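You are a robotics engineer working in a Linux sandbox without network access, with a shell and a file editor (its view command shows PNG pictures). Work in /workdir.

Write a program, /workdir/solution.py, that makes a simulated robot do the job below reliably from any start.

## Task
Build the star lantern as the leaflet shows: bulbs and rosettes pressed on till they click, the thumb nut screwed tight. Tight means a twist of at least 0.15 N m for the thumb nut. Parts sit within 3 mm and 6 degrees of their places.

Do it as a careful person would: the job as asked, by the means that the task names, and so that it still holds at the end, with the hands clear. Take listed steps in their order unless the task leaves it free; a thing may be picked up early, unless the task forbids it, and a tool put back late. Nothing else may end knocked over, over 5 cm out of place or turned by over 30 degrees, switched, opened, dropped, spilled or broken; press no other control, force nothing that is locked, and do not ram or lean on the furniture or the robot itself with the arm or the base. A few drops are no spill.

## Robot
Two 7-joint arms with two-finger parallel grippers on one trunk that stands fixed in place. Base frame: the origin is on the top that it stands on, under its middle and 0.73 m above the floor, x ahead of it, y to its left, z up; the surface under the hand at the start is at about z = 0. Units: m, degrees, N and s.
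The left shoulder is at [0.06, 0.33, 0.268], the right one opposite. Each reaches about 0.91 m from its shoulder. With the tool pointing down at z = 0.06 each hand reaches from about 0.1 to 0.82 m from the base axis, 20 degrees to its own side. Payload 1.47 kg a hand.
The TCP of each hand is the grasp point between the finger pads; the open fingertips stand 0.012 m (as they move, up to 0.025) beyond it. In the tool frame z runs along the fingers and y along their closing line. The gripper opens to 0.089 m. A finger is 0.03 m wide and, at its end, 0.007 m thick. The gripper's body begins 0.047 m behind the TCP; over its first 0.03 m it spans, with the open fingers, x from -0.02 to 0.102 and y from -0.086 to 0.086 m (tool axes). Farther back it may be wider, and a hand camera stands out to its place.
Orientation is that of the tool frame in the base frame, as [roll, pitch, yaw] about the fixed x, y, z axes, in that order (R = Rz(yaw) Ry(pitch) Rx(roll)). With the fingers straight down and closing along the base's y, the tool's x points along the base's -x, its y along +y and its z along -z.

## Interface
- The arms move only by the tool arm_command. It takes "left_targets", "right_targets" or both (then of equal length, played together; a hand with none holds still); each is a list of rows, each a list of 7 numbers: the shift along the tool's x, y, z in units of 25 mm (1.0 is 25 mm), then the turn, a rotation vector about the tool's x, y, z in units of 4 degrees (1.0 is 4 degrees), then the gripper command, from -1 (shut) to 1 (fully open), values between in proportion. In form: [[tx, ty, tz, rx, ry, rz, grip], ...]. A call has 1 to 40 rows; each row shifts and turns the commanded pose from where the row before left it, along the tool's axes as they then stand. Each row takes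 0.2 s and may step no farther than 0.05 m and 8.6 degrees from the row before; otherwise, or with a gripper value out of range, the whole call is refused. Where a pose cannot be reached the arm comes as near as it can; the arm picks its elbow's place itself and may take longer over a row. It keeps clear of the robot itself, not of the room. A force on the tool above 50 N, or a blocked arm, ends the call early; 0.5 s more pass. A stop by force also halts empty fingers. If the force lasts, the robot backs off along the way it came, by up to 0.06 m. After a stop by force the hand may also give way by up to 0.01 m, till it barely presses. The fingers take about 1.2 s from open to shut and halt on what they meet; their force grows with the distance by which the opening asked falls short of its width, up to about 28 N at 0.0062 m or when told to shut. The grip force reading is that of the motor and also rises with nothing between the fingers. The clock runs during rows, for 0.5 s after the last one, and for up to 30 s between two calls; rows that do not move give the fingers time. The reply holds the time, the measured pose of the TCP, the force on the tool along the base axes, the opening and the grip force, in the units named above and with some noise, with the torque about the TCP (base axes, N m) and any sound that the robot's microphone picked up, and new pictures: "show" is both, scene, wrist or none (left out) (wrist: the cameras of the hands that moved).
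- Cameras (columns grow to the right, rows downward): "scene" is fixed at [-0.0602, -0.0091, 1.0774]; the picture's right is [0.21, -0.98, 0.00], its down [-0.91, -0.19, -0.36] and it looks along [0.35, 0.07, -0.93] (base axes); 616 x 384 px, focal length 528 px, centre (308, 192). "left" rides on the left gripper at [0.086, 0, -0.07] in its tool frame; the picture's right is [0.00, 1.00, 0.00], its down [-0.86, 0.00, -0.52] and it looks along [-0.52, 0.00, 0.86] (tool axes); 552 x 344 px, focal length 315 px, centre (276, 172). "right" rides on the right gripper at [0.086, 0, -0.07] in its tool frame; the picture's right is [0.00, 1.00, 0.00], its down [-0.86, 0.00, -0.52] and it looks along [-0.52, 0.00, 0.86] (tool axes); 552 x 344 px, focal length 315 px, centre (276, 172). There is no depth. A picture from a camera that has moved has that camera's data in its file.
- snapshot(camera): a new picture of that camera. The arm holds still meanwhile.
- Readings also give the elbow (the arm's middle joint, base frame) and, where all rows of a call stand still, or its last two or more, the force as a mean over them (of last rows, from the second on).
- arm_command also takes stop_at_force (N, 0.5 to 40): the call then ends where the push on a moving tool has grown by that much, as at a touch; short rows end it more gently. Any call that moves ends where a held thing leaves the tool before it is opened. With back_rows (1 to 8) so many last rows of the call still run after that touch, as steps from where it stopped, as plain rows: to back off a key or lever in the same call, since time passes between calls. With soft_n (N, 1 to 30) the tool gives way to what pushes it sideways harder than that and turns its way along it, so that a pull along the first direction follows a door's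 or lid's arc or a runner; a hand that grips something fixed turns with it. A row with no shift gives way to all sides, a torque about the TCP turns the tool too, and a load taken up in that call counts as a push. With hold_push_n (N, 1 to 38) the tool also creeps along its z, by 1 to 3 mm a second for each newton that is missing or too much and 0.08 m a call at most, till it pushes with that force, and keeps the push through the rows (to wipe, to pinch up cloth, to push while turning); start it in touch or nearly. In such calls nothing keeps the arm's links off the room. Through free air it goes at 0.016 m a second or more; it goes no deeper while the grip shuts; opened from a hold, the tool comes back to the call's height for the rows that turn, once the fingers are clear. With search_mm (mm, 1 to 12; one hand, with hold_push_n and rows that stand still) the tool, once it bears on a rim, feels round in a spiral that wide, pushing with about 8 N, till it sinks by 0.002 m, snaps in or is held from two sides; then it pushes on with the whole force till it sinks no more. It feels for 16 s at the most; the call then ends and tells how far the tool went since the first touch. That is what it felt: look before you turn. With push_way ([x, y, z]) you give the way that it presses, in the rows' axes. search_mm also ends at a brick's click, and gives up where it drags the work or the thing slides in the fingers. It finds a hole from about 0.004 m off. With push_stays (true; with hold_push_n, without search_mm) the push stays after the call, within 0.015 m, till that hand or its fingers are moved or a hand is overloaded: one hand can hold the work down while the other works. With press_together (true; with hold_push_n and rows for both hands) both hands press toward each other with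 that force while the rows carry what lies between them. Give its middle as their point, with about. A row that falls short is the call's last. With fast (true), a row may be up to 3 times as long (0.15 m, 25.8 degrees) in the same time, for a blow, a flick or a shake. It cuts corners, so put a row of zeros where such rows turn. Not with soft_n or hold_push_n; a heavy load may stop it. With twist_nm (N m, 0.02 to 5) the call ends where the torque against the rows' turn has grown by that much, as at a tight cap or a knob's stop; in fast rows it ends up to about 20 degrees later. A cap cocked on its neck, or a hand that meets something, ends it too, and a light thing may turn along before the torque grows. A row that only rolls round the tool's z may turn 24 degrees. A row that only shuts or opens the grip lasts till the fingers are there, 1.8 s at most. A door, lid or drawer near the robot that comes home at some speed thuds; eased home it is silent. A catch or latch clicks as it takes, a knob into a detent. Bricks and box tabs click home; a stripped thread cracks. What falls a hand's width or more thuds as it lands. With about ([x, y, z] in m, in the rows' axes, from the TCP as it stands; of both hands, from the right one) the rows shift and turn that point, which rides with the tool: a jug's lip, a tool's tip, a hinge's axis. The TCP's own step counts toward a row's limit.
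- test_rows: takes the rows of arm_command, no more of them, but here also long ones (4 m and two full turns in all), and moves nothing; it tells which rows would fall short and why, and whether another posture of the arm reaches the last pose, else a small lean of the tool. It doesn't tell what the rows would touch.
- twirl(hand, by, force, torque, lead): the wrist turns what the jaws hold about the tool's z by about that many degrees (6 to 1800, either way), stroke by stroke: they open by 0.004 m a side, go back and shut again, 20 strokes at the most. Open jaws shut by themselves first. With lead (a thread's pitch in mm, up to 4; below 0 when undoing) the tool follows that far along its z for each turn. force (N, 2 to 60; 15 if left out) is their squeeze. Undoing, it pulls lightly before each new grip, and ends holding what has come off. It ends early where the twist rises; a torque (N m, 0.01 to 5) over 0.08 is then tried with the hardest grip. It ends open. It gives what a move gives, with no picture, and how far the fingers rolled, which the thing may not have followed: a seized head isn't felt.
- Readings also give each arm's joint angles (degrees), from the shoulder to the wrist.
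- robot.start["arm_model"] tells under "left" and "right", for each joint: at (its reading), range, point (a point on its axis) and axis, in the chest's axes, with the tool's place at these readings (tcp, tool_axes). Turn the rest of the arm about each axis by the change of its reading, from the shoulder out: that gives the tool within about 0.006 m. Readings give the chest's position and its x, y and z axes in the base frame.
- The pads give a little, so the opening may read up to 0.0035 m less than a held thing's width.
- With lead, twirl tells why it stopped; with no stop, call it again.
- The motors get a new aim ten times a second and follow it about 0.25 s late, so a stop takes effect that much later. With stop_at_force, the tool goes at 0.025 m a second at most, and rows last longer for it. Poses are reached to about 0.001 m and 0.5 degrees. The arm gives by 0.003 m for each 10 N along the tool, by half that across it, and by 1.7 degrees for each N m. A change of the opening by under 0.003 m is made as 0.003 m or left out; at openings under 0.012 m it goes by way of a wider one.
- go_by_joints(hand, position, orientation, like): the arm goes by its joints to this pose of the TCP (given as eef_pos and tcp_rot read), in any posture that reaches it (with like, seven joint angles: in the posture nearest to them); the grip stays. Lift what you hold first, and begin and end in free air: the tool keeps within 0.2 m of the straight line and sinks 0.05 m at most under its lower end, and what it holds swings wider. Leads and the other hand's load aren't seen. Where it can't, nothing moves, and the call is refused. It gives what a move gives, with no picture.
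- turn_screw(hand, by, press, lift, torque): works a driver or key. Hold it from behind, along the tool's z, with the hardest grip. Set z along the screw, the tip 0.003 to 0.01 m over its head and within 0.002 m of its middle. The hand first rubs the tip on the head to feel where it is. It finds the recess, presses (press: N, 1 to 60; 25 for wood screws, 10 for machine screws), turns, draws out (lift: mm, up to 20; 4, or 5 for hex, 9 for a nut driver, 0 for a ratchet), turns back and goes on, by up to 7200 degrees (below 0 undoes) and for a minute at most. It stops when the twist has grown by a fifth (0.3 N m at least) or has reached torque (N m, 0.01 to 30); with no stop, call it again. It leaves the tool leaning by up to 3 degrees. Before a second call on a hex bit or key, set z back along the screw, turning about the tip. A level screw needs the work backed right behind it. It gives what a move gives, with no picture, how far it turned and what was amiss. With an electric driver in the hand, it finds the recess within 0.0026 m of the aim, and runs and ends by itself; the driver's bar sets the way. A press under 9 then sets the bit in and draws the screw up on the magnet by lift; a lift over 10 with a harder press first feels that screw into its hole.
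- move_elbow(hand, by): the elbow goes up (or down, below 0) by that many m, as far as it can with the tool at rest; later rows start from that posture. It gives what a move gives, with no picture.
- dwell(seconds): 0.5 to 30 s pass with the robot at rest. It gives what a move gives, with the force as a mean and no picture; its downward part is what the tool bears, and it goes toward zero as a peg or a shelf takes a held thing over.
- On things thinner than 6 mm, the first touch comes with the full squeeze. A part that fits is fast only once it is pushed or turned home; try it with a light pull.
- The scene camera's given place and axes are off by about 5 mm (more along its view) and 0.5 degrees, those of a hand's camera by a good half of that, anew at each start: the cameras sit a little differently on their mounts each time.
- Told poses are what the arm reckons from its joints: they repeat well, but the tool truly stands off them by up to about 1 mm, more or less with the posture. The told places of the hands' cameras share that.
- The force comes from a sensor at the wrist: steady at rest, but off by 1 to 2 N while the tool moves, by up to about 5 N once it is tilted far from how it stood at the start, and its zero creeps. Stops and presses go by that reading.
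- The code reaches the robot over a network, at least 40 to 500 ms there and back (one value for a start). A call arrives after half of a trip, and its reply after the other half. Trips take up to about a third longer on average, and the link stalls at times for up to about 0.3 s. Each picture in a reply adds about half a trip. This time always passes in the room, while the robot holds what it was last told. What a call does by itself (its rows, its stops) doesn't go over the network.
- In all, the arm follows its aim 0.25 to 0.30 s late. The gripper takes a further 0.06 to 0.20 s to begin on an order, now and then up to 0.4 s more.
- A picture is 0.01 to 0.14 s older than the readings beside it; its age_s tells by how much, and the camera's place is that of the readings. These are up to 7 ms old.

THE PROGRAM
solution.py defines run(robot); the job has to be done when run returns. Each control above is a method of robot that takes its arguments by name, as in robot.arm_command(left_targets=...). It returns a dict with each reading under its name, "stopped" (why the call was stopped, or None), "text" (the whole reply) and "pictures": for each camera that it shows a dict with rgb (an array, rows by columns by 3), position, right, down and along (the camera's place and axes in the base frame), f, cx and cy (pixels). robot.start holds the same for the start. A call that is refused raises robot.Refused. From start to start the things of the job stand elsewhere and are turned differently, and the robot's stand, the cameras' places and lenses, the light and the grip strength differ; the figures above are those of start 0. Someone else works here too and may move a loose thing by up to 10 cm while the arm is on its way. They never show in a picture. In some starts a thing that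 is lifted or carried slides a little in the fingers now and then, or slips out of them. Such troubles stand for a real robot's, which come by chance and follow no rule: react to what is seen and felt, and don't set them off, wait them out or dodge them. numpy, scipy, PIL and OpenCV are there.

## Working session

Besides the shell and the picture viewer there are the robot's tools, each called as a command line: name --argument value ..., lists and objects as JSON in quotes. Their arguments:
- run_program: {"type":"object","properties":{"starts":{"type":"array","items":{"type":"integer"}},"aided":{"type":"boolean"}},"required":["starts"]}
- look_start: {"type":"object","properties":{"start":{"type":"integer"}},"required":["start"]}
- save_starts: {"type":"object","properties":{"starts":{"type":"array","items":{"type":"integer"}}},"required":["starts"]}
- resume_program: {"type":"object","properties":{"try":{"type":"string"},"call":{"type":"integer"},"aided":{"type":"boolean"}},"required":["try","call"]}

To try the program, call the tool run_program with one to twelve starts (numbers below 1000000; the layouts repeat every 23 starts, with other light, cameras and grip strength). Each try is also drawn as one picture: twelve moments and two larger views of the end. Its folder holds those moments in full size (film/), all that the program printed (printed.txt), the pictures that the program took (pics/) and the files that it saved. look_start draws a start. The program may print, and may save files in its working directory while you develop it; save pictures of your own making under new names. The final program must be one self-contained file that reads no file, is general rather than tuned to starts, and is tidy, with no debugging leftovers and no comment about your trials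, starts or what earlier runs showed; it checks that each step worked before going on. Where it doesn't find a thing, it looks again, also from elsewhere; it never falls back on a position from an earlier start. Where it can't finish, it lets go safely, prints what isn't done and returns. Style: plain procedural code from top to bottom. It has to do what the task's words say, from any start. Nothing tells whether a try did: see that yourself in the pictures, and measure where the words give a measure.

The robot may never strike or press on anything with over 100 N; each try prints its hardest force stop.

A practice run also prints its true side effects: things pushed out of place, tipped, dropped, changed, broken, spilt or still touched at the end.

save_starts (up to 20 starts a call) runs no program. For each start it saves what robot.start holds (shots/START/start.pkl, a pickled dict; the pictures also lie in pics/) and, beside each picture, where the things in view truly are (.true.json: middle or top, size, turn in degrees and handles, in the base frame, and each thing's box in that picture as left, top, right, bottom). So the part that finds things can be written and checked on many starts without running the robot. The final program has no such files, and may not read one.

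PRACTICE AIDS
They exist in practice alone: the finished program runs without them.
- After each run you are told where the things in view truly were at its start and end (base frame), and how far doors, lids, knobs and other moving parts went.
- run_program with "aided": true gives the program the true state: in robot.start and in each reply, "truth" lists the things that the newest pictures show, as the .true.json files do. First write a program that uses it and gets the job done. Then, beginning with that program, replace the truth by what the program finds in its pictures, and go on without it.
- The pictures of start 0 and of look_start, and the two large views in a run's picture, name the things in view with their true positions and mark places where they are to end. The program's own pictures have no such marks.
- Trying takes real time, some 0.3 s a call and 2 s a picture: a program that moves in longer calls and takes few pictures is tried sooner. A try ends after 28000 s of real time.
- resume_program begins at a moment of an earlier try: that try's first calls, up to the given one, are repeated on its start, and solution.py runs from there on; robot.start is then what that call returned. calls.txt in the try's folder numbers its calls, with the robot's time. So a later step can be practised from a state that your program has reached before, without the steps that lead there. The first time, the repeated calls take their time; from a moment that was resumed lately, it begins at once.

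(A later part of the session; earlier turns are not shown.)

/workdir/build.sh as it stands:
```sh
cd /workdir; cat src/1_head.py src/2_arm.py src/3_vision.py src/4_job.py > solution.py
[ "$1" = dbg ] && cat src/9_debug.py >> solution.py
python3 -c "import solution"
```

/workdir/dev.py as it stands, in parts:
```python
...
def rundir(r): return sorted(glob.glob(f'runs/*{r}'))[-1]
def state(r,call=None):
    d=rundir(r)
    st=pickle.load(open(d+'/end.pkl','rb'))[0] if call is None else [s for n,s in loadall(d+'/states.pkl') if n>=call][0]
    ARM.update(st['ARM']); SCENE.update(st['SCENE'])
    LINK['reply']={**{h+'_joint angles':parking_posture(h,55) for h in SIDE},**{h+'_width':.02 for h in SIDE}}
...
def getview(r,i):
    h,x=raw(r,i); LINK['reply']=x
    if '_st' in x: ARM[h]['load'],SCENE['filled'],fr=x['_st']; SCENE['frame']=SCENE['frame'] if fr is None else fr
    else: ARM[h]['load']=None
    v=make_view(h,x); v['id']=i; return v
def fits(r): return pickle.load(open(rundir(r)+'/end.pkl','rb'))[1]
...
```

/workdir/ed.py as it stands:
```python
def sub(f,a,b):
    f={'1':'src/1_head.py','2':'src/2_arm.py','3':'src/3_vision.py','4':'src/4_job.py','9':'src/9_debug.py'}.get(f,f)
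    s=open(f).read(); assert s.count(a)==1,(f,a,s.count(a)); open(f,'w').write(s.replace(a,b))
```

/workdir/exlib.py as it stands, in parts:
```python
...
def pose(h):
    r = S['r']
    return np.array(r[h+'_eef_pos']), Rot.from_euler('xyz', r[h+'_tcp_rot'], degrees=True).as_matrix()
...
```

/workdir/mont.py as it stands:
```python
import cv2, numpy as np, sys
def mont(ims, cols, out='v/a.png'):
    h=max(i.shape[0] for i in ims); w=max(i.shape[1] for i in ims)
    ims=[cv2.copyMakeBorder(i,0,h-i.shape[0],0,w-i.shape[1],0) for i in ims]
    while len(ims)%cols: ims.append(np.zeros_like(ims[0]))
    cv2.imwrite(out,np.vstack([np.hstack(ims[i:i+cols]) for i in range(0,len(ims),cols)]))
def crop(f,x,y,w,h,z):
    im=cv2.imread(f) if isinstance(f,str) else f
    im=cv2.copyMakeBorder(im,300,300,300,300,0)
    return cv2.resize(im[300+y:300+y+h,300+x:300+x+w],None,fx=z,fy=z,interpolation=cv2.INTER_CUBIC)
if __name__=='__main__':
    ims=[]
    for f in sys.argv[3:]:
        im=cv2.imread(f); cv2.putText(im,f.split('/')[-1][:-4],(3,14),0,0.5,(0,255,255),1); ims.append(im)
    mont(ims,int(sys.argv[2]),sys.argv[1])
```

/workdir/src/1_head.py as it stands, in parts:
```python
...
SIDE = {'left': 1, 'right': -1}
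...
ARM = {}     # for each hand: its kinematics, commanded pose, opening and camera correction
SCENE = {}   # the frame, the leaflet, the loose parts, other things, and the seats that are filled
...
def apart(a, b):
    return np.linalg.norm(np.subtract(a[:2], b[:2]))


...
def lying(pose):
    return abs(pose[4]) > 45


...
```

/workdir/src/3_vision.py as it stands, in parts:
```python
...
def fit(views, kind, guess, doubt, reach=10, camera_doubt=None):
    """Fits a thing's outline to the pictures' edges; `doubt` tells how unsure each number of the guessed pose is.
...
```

```bash
cd /workdir && sed -i "s/    ARM.update(st\['ARM'\]); SCENE.update(st\['SCENE'\])/    ARM.update(st['ARM']); SCENE.update(st['SCENE'])\n    if 'area' not in st['SCENE']: SCENE['area']=list(st['SCENE'].get('table',[]))/" dev.py && timeout 500 python3 t35.py; timeout 500 python3 t69.py
```

```text
star point [  34.6 -144.6   16.2  136.9] 64 14 0.4s w 27 cost 14.6 toolz [ 0.   0.7 -0.7] -> tilt -5 3.5 lean 90
star point [19.4 30.  20.8 90. ] 72 38 0.4s w 24 cost 5.2 toolz [-0.3  0.4 -0.9] -> tilt 68 0.4 lean 2
star point [ 29.9  30.  -35.7  90. ] 72 17 0.4s w 27 cost 12.3 toolz [ 0. -0. -1.] -> tilt 55 3.7 lean 90
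star point [ 38.  30. -89.   0.] 124 58 0.6s w 53 cost 7.0 toolz [ 0.  0. -1.] -> tilt 68 2.0 lean 21
star point [-0. 30.  0.  0.] 96 44 0.5s w 12 cost 0.9 toolz [ 0.  0. -1.] -> tilt 0 0.0 lean 0
star point [ 40.4  30.  -25.  180. ] 32 11 0.2s w 53 cost 13.8 toolz [-0.3  0.  -0.9] -> tilt 45 4.2 lean 90
rosette [19. 30. 90.  0.] 480 193 2.2s w 36 cost 3.1 toolz [-0.3  0.  -0.9] -> tilt 68 0.4 lean 2
rosette [ 17.3  30.  159.    0. ] 752 212 3.4s w 36 cost 12.3 toolz [ 0.  0. -1.] -> tilt 68 3.8 lean 91
rosette [-0. 30.  0.  0.] 1152 616 4.8s w 36 cost 0.9 toolz [ 0.  0. -1.] -> tilt 0 0.0 lean 0
bulb [ 7. 30. 90.  0.] 200 107 1.7s w 14 cost 3.0 toolz [ 0.  0. -1.] -> tilt 68 2.1 lean 22
bulb [ 7. 30. 90.  0.] 16 6 1.4s w 14 cost 8.2 toolz [ 0.  0. -1.] -> tilt 68 2.1 lean 22
thumb nut [13.6 30.  90.   0. ] 312 144 1.5s w 26 cost 2.4 toolz [-0.3  0.  -0.9] -> tilt 68 0.4 lean 2
thumb nut [ 22.5  30.  155.    0. ] 732 175 3.2s w 26 cost 11.6 toolz [-0.3  0.  -0.9] -> tilt 45 3.5 lean 90
centre disc [ 12.  30. 180.   0.] 912 533 3.5s w 54 cost 14.3 toolz [-0.3 -0.  -0.9] -> tilt 68 4.1 lean 92
centre disc [27. 30. 90.  0.] 480 195 2.2s w 54 cost 3.1 toolz [-0.3  0.  -0.9] -> tilt 68 0.4 lean 2
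bulb 0 0 [68 62 60] [1.7 2.2 2.4] 26.924197913908625 27.23921908846591
bulb 180 0 [ 0  5 -5] [2.6 3.1 3.1] 26.94732381370566 26.94732381370565
bulb 90 20 [ 0  5 -5] [2.6 2.6 2.6] 28.839164998631663 30.621243329227838
bulb 0 -35 [-35 -30  15] [2.7 3.2 3.4] 31.039297846802132 31.03929784680212
bulb 60 0 [ 0 -5  5] [2.6 2.8 2.9] 26.998537457595702 26.998537457595702
bulb 180 62 [-10  -5   0] [1.5 1.9 2.3] 29.714553104602974 26.956272991029966
rosette 0 62 [62 60 68] [0.2 0.4 0.7] 27.661630200867144 27.66163020086714
star point 90 -35 [-35 -30 -25] [0.1 0.5 0.9] 57.03180232301664 57.031802323016635
centre disc 0 50 [50 45 55] [0.2 0.6 0.6] 28.69062623468525 28.690626234685247
bulb 0.094 46 (-71, 90, 0) | 11 l h285 t62 c7.8 room3       | -                             
bulb 0.078 35 (-71, 90, 0) | -                              | -                             
bulb 0.093 0 (45, 90, 0) | 2 l h150 t50 c11.9 room-2      | -                             
bulb 0.093 0 (90, 90, 0) | 1 r h270 t-35 c5.8 room1       | 1 r h t-35 c8.2 room4         
bulb 0.093 -40 (0, 90, 0) | -                              | -                             
bulb 0.085 0 (0, 90, 0) | -                              | -                             
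bulb 0.08 0 (180, 90, 0) | -                              | 1 r h t-35 c16.2 room1        
bulb 0.085 0 (60, 90, 0) | -                              | -                             
bulb 0.075 85 (0, 90, 0) | -                              | -                             
bulb 0.093 120 (0, 90, 0) | -                              | -                             
roset 0.087 5 (0, 0, 0) | -                              | 4 r h t-35 c12.4 room-0       
roset 0.084 5 (0, 159, 0) |  | 6 r h t-35 c19.9 room3        
roset 0.084 5 (180, 159, 0) |  | 5 r h t-35 c20.8 room5        
roset 0.084 5 (90, 159, 0) |  | -                             
thumb 0.079 5 (0, 90, 0) |  | 7 r h t-35 c7.8 room6         
thumb 0.079 5 (90, 90, 0) |  | -                             
thumb 0.09 5 (0, 0, 0) | -                              | 15 l h t45 c5.8 room6         
centr 0.091 0 (0, 0, 0) | 1 r h0 t-35 c7.4 room-1        | 7 r h t-35 c8.4 room6         
centr 0.114 125 (0, 0, 0) | 4 r h135 t-35 c4.5 room7       | 36 l h t0 c2.6 room26         
centr 0.09 84 (0, 0, 0) | 6 l h255 t50 c4.6 room3        | 33 l h t-20 c5.2 room5        
star  0.11 0 (45, 0, 0) | -                              | -                             
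star  0.1 0 (80, 0, 0) | 2 r h270 t-35 c3.9 room3       | 1 r h t-35 c4.5 room3         
```

```bash
cd /workdir && cat e4.py; for r in runs/030_*; do echo $r; grep -m1 '  loose' $r/log.txt | grep -o 'c[0-9]\.[0-9]' | tr '\n' ' '; echo; done
```

```text
from ed import sub
sub('2','''        # Beyond the outermost parts the table belongs to other work, which may stand tall.
        spread = ([part['pose'][:2] for part in SCENE['loose']] + SCENE['table'] - SCENE['leaflet'][:2]) @ axes[:2, 1]
        gaps.append(np.maximum(np.minimum(across - min(spread), max(spread) - across) + 0.11, height - 0.29))
''','')
sub('2','''    return (np.min(gaps, 0) - radii).min(1)

''','''    return (np.min(gaps, 0) - radii).min(1)


def room_to_neighbours(balls, places=()):
    """For each posture, the room to other work, which may stand tall to either side of the kit's area and these places."""
    centres, radii = balls[0][:, 6:], balls[1][6:]
    if SCENE['leaflet'] is None:
        return np.ones(len(centres))
    sideways = toward(SCENE['leaflet'][3] + 90)
    across, spread = centres @ sideways, np.array([*SCENE['area'], *places]) @ sideways[:2]
    return (np.maximum(np.minimum(across - min(spread), max(spread) - across) + 0.11, centres[..., 2] - 0.29) - radii).min(1)

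''')
sub('2','''        room = np.minimum(room_to_things(balls), room_to_robot(hand, balls, joints(OTHER[hand])))
        height = forward(hand, way)[0][:, 2]
        if height.min() > min(TRAVEL_HEIGHT - 0.01, *height[[0, -1]]) - 0.005 and room.min() > min(0.012, *room[[0, -1]]) - 0.002:
''','''        rooms = np.minimum(room_to_things(balls), room_to_robot(hand, balls, joints(OTHER[hand]))), room_to_neighbours(balls)
        clear = all(room.min() > min(0.012, *room[[0, -1]]) - 0.002 for room in rooms)
        height = forward(hand, way)[0][:, 2]
        if clear and height.min() > min(TRAVEL_HEIGHT - 0.01, *height[[0, -1]]) - 0.005:
''')
sub('2','''    A plan has a hand, an opening, a cost, and tool poses that are joined by straight lines.
''','''    A plan has a hand, an opening, a cost, tool poses that are joined by straight lines and, if it grips a part, that part's pose.
''')
sub('2','''        rooms = [room_to_things(balls, ignore)] + [room_to_robot(hand, balls, parked) for parked in parkings]
''','''        strain += np.maximum(0, 1.5 - room_to_neighbours(balls) / 0.02).reshape(len(path), -1).max(0)
        places = [plan['pose'][:2] for plan in mine if 'pose' in plan]
        rooms = [np.minimum(room_to_things(balls, ignore), room_to_neighbours(balls, places))]
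        rooms += [room_to_robot(hand, balls, parked) for parked in parkings]
''')
sub('4','''    SCENE['table'] += [tuple(part['pose'][:2]) for part in SCENE['loose'] if part['credit'] > 1 and part['seen'] is view]
    SCENE['table'] = [tuple(corner) for corner in hull(SCENE['table'] + [SCENE['leaflet'][:2]])]
''','')
sub('4','''    for view in views:
        notice(view)


def track_frame''','''    for view in views:
        notice(view)
    SCENE['area'] += [SCENE['leaflet'][:2]] + [part['pose'][:2] for part in SCENE['loose'] if part['credit'] > 0.85]


def track_frame''')
sub('4',"""    table = hull(SCENE['table'])
""","""    area = hull(SCENE['area'])
""")
sub('4','''        on_table = cv2.pointPolygonTest(table, tuple(spots[i, :2]), True) > 0.01
        if on_table and''','''        inside = cv2.pointPolygonTest(area, tuple(spots[i, :2]), True) > 0.01
        if inside and''')
sub('4',"table=[(0.06, 0.33), (0.06, -0.33)])","area=[])")
sub('4',"""'camera fix': np.zeros(6), 'load': None}
""","""'camera fix': np.zeros(6), 'load': None}
        SCENE['area'].append(ARM[hand]['points'][0, :2])
""")
sub('4','''    SCENE['others'] = [thing for thing in SCENE['others'] if apart(thing, spot) > 0.05]
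    tried = []
''','''    tried = []
''')
sub('4','''        if kind == 'thumb nut':
            pose = right_way_round''','''        SCENE['others'] = [thing for thing in SCENE['others'] if apart(thing, spot) > 0.025]
        if kind == 'thumb nut':
            pose = right_way_round''')
runs/030_start52
c2.0 c1.9 c2.0 c2.0 c2.0 c2.0 c2.0 c1.8 c2.0 c2.0 c2.0 c1.8 c1.9 c2.0 c2.0 c1.8 c0.9 
runs/030_start53
c2.0 c2.0 c2.0 c2.0 c2.0 c2.0 c2.0 c2.0 c0.9 c1.0 c1.9 c2.0 c1.9 c2.0 c1.9 c0.9 c0.9 
runs/030_start54
c2.0 c2.0 c1.8 c2.0 c2.0 c2.0 c2.0 c2.0 c2.0 c1.8 c1.0 c1.9 c2.0 c0.9 c1.4 c1.8 c1.9 
runs/030_start56
c2.0 c1.9 c2.0 c1.8 c2.0 c2.0 c2.0 c2.0 c2.0 c1.8 c2.0 c1.7 c0.9 c1.8 c2.0 c0.9 c0.9 
runs/030_start57
c2.0 c1.9 c2.0 c2.0 c2.0 c2.0 c2.0 c2.0 c1.8 c1.8 c2.0 c2.0 c2.0 c2.0 c1.8 c2.0 c1.9 
runs/030_start58
c2.0 c2.0 c2.0 c2.0 c2.0 c2.0 c2.0 c1.8 c1.7 c2.0 c2.0 c2.0 c1.8 c1.9 c1.7 c1.9 c0.9 
runs/030_start60
c2.0 c2.0 c2.0 c2.0 c2.0 c2.0 c2.0 c2.0 c2.0 c2.0 c0.9 c2.0 c1.8 c1.8 c1.8 c0.9 
runs/030_start61
c2.0 c2.0 c2.0 c2.0 c2.0 c2.0 c2.0 c2.0 c2.0 c1.8 c2.0 c2.0 c1.9 c2.0 c2.0 c0.9 c1.8 
runs/030_start63
c2.0 c1.9 c2.0 c2.0 c1.7 c2.0 c2.0 c2.0 c2.0 c2.0 c2.0 c1.7 c2.0 c1.8 c2.0 c1.7 c0.9 
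runs/030_start65
c1.9 c2.0 c2.0 c2.0 c2.0 c2.0 c2.0 c2.0 c2.0 c2.0 c2.0 c1.8 c1.9 c0.9 c1.8 c2.0 c1.9 
```

```bash
cd /workdir && cat > t73.py <<'E'
from dev import *
for d in sorted(glob.glob('runs/02[78]_*')+glob.glob('runs/030_*')):
    try: F=pickle.load(open(d+'/end.pkl','rb'))[1]
    except Exception as e: print(d,'none'); continue
    T=[f for f in F if f[1]=='frame' and f[3][2]<0.001]
    z=np.array([f[4][2] for f in T])*1e3; s=np.array([f[5] for f in T])
    C=[f[4][2]*1e3 for f in F if f[1]=='frame' and len(f[0])>2]
    print(d[5:],len(T),'z %.1f..%.1f'%(z.min(),z.max()),'cal',np.round(C,1),'share<.5',(s<.5).sum(),'<.7',(s<.7).sum(),'<.85',(s<.85).sum())
E
python3 t73.py
```

```text
027_start40 21 z -0.7..0.8 cal [ 0.7 -0.3] share<.5 0 <.7 0 <.85 0
027_start41 56 z 0.0..0.7 cal [0.3 0.8] share<.5 0 <.7 0 <.85 0
027_start42 59 z -0.1..1.7 cal [-0.   1.5] share<.5 0 <.7 0 <.85 0
027_start43 69 z -0.5..0.9 cal [-0.2  0.8] share<.5 0 <.7 0 <.85 1
027_start44 73 z -1.1..0.7 cal [ 0.3 -0.4] share<.5 0 <.7 0 <.85 2
027_start45 69 z -0.7..1.0 cal [ 0.8 -0.6] share<.5 0 <.7 0 <.85 3
027_start46 80 z 0.1..1.4 cal [1.1 0.4] share<.5 1 <.7 2 <.85 6
027_start47 70 z 0.2..2.0 cal [0.6 1.6] share<.5 0 <.7 0 <.85 2
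027_start48 71 z -0.3..1.1 cal [0.3 0.9] share<.5 0 <.7 0 <.85 1
027_start50 71 z -0.4..0.5 cal [0.4 0.1] share<.5 0 <.7 0 <.85 2
027_start51 69 z -0.1..0.5 cal [0.8 0.2] share<.5 0 <.7 0 <.85 2
runs/028_start42 none
030_start52 71 z -0.7..0.3 cal [-0.6  0.2] share<.5 0 <.7 0 <.85 1
030_start53 74 z -1.8..1.5 cal [-1.3  1.3] share<.5 2 <.7 5 <.85 6
030_start54 71 z -0.0..1.2 cal [1.3 0.5] share<.5 0 <.7 0 <.85 0
030_start56 73 z -0.9..0.1 cal [-0.6  0. ] share<.5 0 <.7 0 <.85 0
030_start57 63 z -0.2..0.9 cal [0.3 0.5] share<.5 0 <.7 0 <.85 0
030_start58 69 z -1.0..0.9 cal [-0.6  0.2] share<.5 0 <.7 0 <.85 1
030_start60 69 z -0.2..0.9 cal [0.4 0.3] share<.5 0 <.7 0 <.85 3
030_start61 69 z -0.9..0.3 cal [ 0.1 -0.3] share<.5 0 <.7 0 <.85 0
030_start63 69 z -0.9..1.0 cal [-0.3  0.9] share<.5 0 <.7 0 <.85 0
030_start65 69 z -0.1..1.1 cal [1.  0.2] share<.5 0 <.7 0 <.85 0
```

```bash
cd /workdir && ls runs/030_start53; cat > t74.py <<'E'
from dev import *
import re
for d in sorted(glob.glob('runs/027_*')+glob.glob('runs/030_*')):
    F=pickle.load(open(d+'/end.pkl','rb'))[1]
    hand={int(a):b for a,b in re.findall(r'view (\d+) (\w+)',open(d+'/log.txt').read())}
    C={hand[f[0][0]]:f[4][2]*1e3 for f in F if f[1]=='frame' and len(f[0])>2}
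    out=d[5:]
    for h in SIDE:
        T=[f[4][2]*1e3 for f in F if f[1]=='frame' and f[3][2]<0.001 and hand[f[0][0]]==h]
        P=[f[4][2]*1e3 for f in F if f[1]!='frame' and len(f[0])==2 and hand[f[0][0]]==h]
        S=[f[5] for f in F if f[1]!='frame' and len(f[0])==2 and hand[f[0][0]]==h]
        out+=' | %s cal %.1f track %.1f parts %.2f sh %.2f n%d'%(h[0],C[h],np.median(T) if T else np.nan,np.mean(P) if P else np.nan,np.mean(S) if S else np.nan,len(P))
    print(out)
E
python3 t74.py
```

```text
calls.txt
end.pkl
film
film.png
log.txt
pics
printed.txt
solution.py
states.pkl
views0.pkl
views1.pkl
views2.pkl
views3.pkl
views4.pkl
027_start40 | l cal -0.3 track -0.3 parts 4.67 sh 0.83 n6 | r cal 0.7 track 0.6 parts 4.30 sh 0.84 n5
027_start41 | l cal 0.8 track 0.4 parts 2.46 sh 0.84 n18 | r cal 0.3 track 0.2 parts 1.59 sh 0.86 n9
027_start42 | l cal 1.5 track 1.1 parts 1.93 sh 0.84 n16 | r cal -0.0 track 0.0 parts 1.09 sh 0.88 n7
027_start43 | l cal 0.8 track 0.4 parts 2.77 sh 0.80 n15 | r cal -0.2 track -0.3 parts 0.06 sh 0.86 n11
027_start44 | l cal -0.4 track -0.7 parts 0.44 sh 0.89 n9 | r cal 0.3 track 0.2 parts 2.49 sh 0.83 n20
027_start45 | l cal -0.6 track -0.5 parts 1.55 sh 0.90 n16 | r cal 0.8 track 0.8 parts 2.91 sh 0.84 n13
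027_start46 | l cal 0.4 track 0.3 parts 2.84 sh 0.82 n10 | r cal 1.1 track 1.0 parts 1.44 sh 0.71 n22
027_start47 | l cal 1.6 track 1.8 parts 3.05 sh 0.81 n18 | r cal 0.6 track 0.5 parts 0.28 sh 0.88 n9
027_start48 | l cal 0.9 track 0.7 parts 1.26 sh 0.90 n7 | r cal 0.3 track 0.1 parts 2.21 sh 0.86 n19
027_start50 | l cal 0.1 track -0.1 parts 2.57 sh 0.82 n13 | r cal 0.4 track 0.2 parts 1.19 sh 0.87 n14
027_start51 | l cal 0.2 track 0.1 parts 2.38 sh 0.83 n12 | r cal 0.8 track 0.1 parts 0.98 sh 0.82 n14
030_start52 | l cal 0.2 track -0.0 parts 1.00 sh 0.86 n14 | r cal -0.6 track -0.5 parts 3.42 sh 0.83 n14
030_start53 | l cal 1.3 track 1.1 parts 1.55 sh 0.82 n21 | r cal -1.3 track -1.5 parts 1.02 sh 0.83 n16
030_start54 | l cal 0.5 track 0.4 parts 2.37 sh 0.84 n19 | r cal 1.3 track 1.0 parts 1.96 sh 0.82 n12
030_start56 | l cal 0.0 track -0.3 parts 1.57 sh 0.83 n25 | r cal -0.6 track -0.8 parts -0.12 sh 0.84 n6
030_start57 | l cal 0.5 track 0.5 parts 2.48 sh 0.88 n18 | r cal 0.3 track 0.2 parts 0.06 sh 0.90 n7
030_start58 | l cal 0.2 track 0.3 parts 1.81 sh 0.87 n16 | r cal -0.6 track -0.4 parts 2.02 sh 0.86 n11
030_start60 | l cal 0.3 track 0.1 parts 2.72 sh 0.81 n8 | r cal 0.4 track 0.6 parts 1.31 sh 0.87 n19
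030_start61 | l cal -0.3 track -0.7 parts 1.06 sh 0.84 n12 | r cal 0.1 track -0.1 parts 1.96 sh 0.82 n14
030_start63 | l cal 0.9 track 0.7 parts 1.61 sh 0.85 n10 | r cal -0.3 track -0.6 parts 2.36 sh 0.84 n19
030_start65 | l cal 0.2 track 0.1 parts 1.85 sh 0.87 n16 | r cal 1.0 track 0.8 parts 1.16 sh 0.89 n9
```

```bash
cd /workdir && cat > t75.py <<'E'
from dev import *
import re
rows=[]
for d in sorted(glob.glob('runs/027_*')+glob.glob('runs/030_*')):
    F=pickle.load(open(d+'/end.pkl','rb'))[1]
    hand={int(a):b for a,b in re.findall(r'view (\d+) (\w+)',open(d+'/log.txt').read())}
    C={hand[f[0][0]]:f[4][2]*1e3 for f in F if f[1]=='frame' and len(f[0])>2}
    for f in F:
        if f[1]!='frame' and len(f[0])==2: rows.append((f[1]+'-'*int(lying(f[4])),C[hand[f[0][0]]],f[4][2]*1e3-7*lying(f[4]),f[5]))
for k in sorted({r[0] for r in rows}):
    a=np.array([r[1:] for r in rows if r[0]==k])
    print(k,len(a),'z = %.2f*cal + %.2f'%tuple(np.polyfit(a[:,0],a[:,1],1)),'r %.2f'%np.corrcoef(a[:,0],a[:,1])[0,1],'sd %.2f'%a[:,1].std(),'share %.2f'%a[:,2].mean())
E
python3 t75.py
```

```text
bulb 106 z = 0.17*cal + -0.01 r 0.63 sd 0.17 share 0.77
bulb- 148 z = 0.17*cal + -0.06 r 0.63 sd 0.17 share 0.83
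centre disc 27 z = 0.49*cal + 0.19 r 0.78 sd 0.36 share 0.95
rosette 129 z = 0.11*cal + -0.02 r 0.66 sd 0.11 share 0.82
star point 138 z = 0.34*cal + -0.05 r 0.70 sd 0.30 share 0.91
thumb nut 21 z = 0.23*cal + 0.21 r 0.76 sd 0.20 share 0.81
```

```bash
cd /workdir && mkdir -p old30 && cp src/*.py old30/ && cat > e5.py <<'E'
from ed import sub
sub('3','''    x = np.zeros(6 if camera_doubt is None else 12)

    def misses''','''    x = np.zeros(6 if camera_doubt is None else 12)
    lift = np.array([0, 0, arm['table height'], 0, 0, 0])
    guess = guess + lift

    def misses''')
sub('3',"    return guess + x[:6] * doubt, np.sum(","    return guess + x[:6] * doubt - lift, np.sum(")
sub('4','''    """Finds how the hand's camera really sits, from pictures of the frame taken from all round."""''',
        '''    """Finds how the hand's camera really sits and at what height it sees the table, from pictures of the frame from all round."""''')
sub('4','''cannot be calibrated' % hand)
    SCENE['frame'] = pose
''','''cannot be calibrated' % hand)
    ARM[hand]['table height'], SCENE['frame'] = pose[2], pose * [1, 1, 0, 1, 1, 1]
''')
sub('4',"'camera fix': np.zeros(6), 'load': None}","'camera fix': np.zeros(6), 'table height': 0, 'load': None}")
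sub('4',"part['credit'] > 0.85]","part['credit'] > 0.8]")
sub('4','''    """Presses on a mounted part with the shut fingertips. True if it clicks.

    Fingertips that rest lightly on a round top can flick the work away, so they come and go in one stroke.
    """
''','''    """Presses on a mounted part with the shut fingertips. True if it clicks."""
''')
E
python3 e5.py && sed -i "s/    if 'area' not in st/    for h in SIDE: ARM[h].setdefault('table height',0)\n    if 'area' not in st/" dev.py && cat > t76.py <<'E'
from dev import *
import re
for r in ('030_start53','027_start47','027_start42','030_start63'):
    state(r); F=fits(r); d=rundir(r)
    hand={int(a):b for a,b in re.findall(r'view (\d+) (\w+)',open(d+'/log.txt').read())}
    for f in F:
        if f[1]=='frame' and len(f[0])>2: ARM[hand[f[0][0]]]['table height']=f[4][2]
    A=[];B=[]
    for ids,k,g,db,p,s in F:
        if db[2]>0.001 or (k!='frame' and len(ids)<2): continue
        g=g.copy(); g[2]=0.007*lying(g)
        q,t=fit([getview(r,i) for i in ids],k,g,db,reach=10 if k=='frame' else 5)
        (A if k=='frame' else B).append((s,t,1e3*apart(p,q),1e3*(q[2]-g[2])))
    np.set_printoptions(precision=2)
    print(r,'frame mean',np.mean(A,0),'min',np.min(A,0)[:2],'parts mean',np.mean(B,0),'min',np.min(B,0)[:2])
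E
python3 t76.py
```

```text
030_start53 frame mean [ 0.95  0.98  0.16 -0.14] min [0.35 0.67] parts mean [ 0.82  0.84  0.63 -0.04] min [0.66 0.68]
027_start47 frame mean [0.98 0.98 0.02 0.04] min [0.82 0.8 ] parts mean [0.84 0.86 0.64 0.11] min [0.65 0.78]
027_start42 frame mean [ 0.99  0.99  0.05 -0.19] min [0.89 0.88] parts mean [ 0.85  0.85  0.48 -0.11] min [0.71 0.71]
030_start63 frame mean [ 0.98  0.99  0.07 -0.18] min [0.86 0.93] parts mean [ 0.84  0.85  0.23 -0.09] min [0.73 0.75]
```

```bash
cd /workdir && bash build.sh dbg
```

```text
(no output)
```

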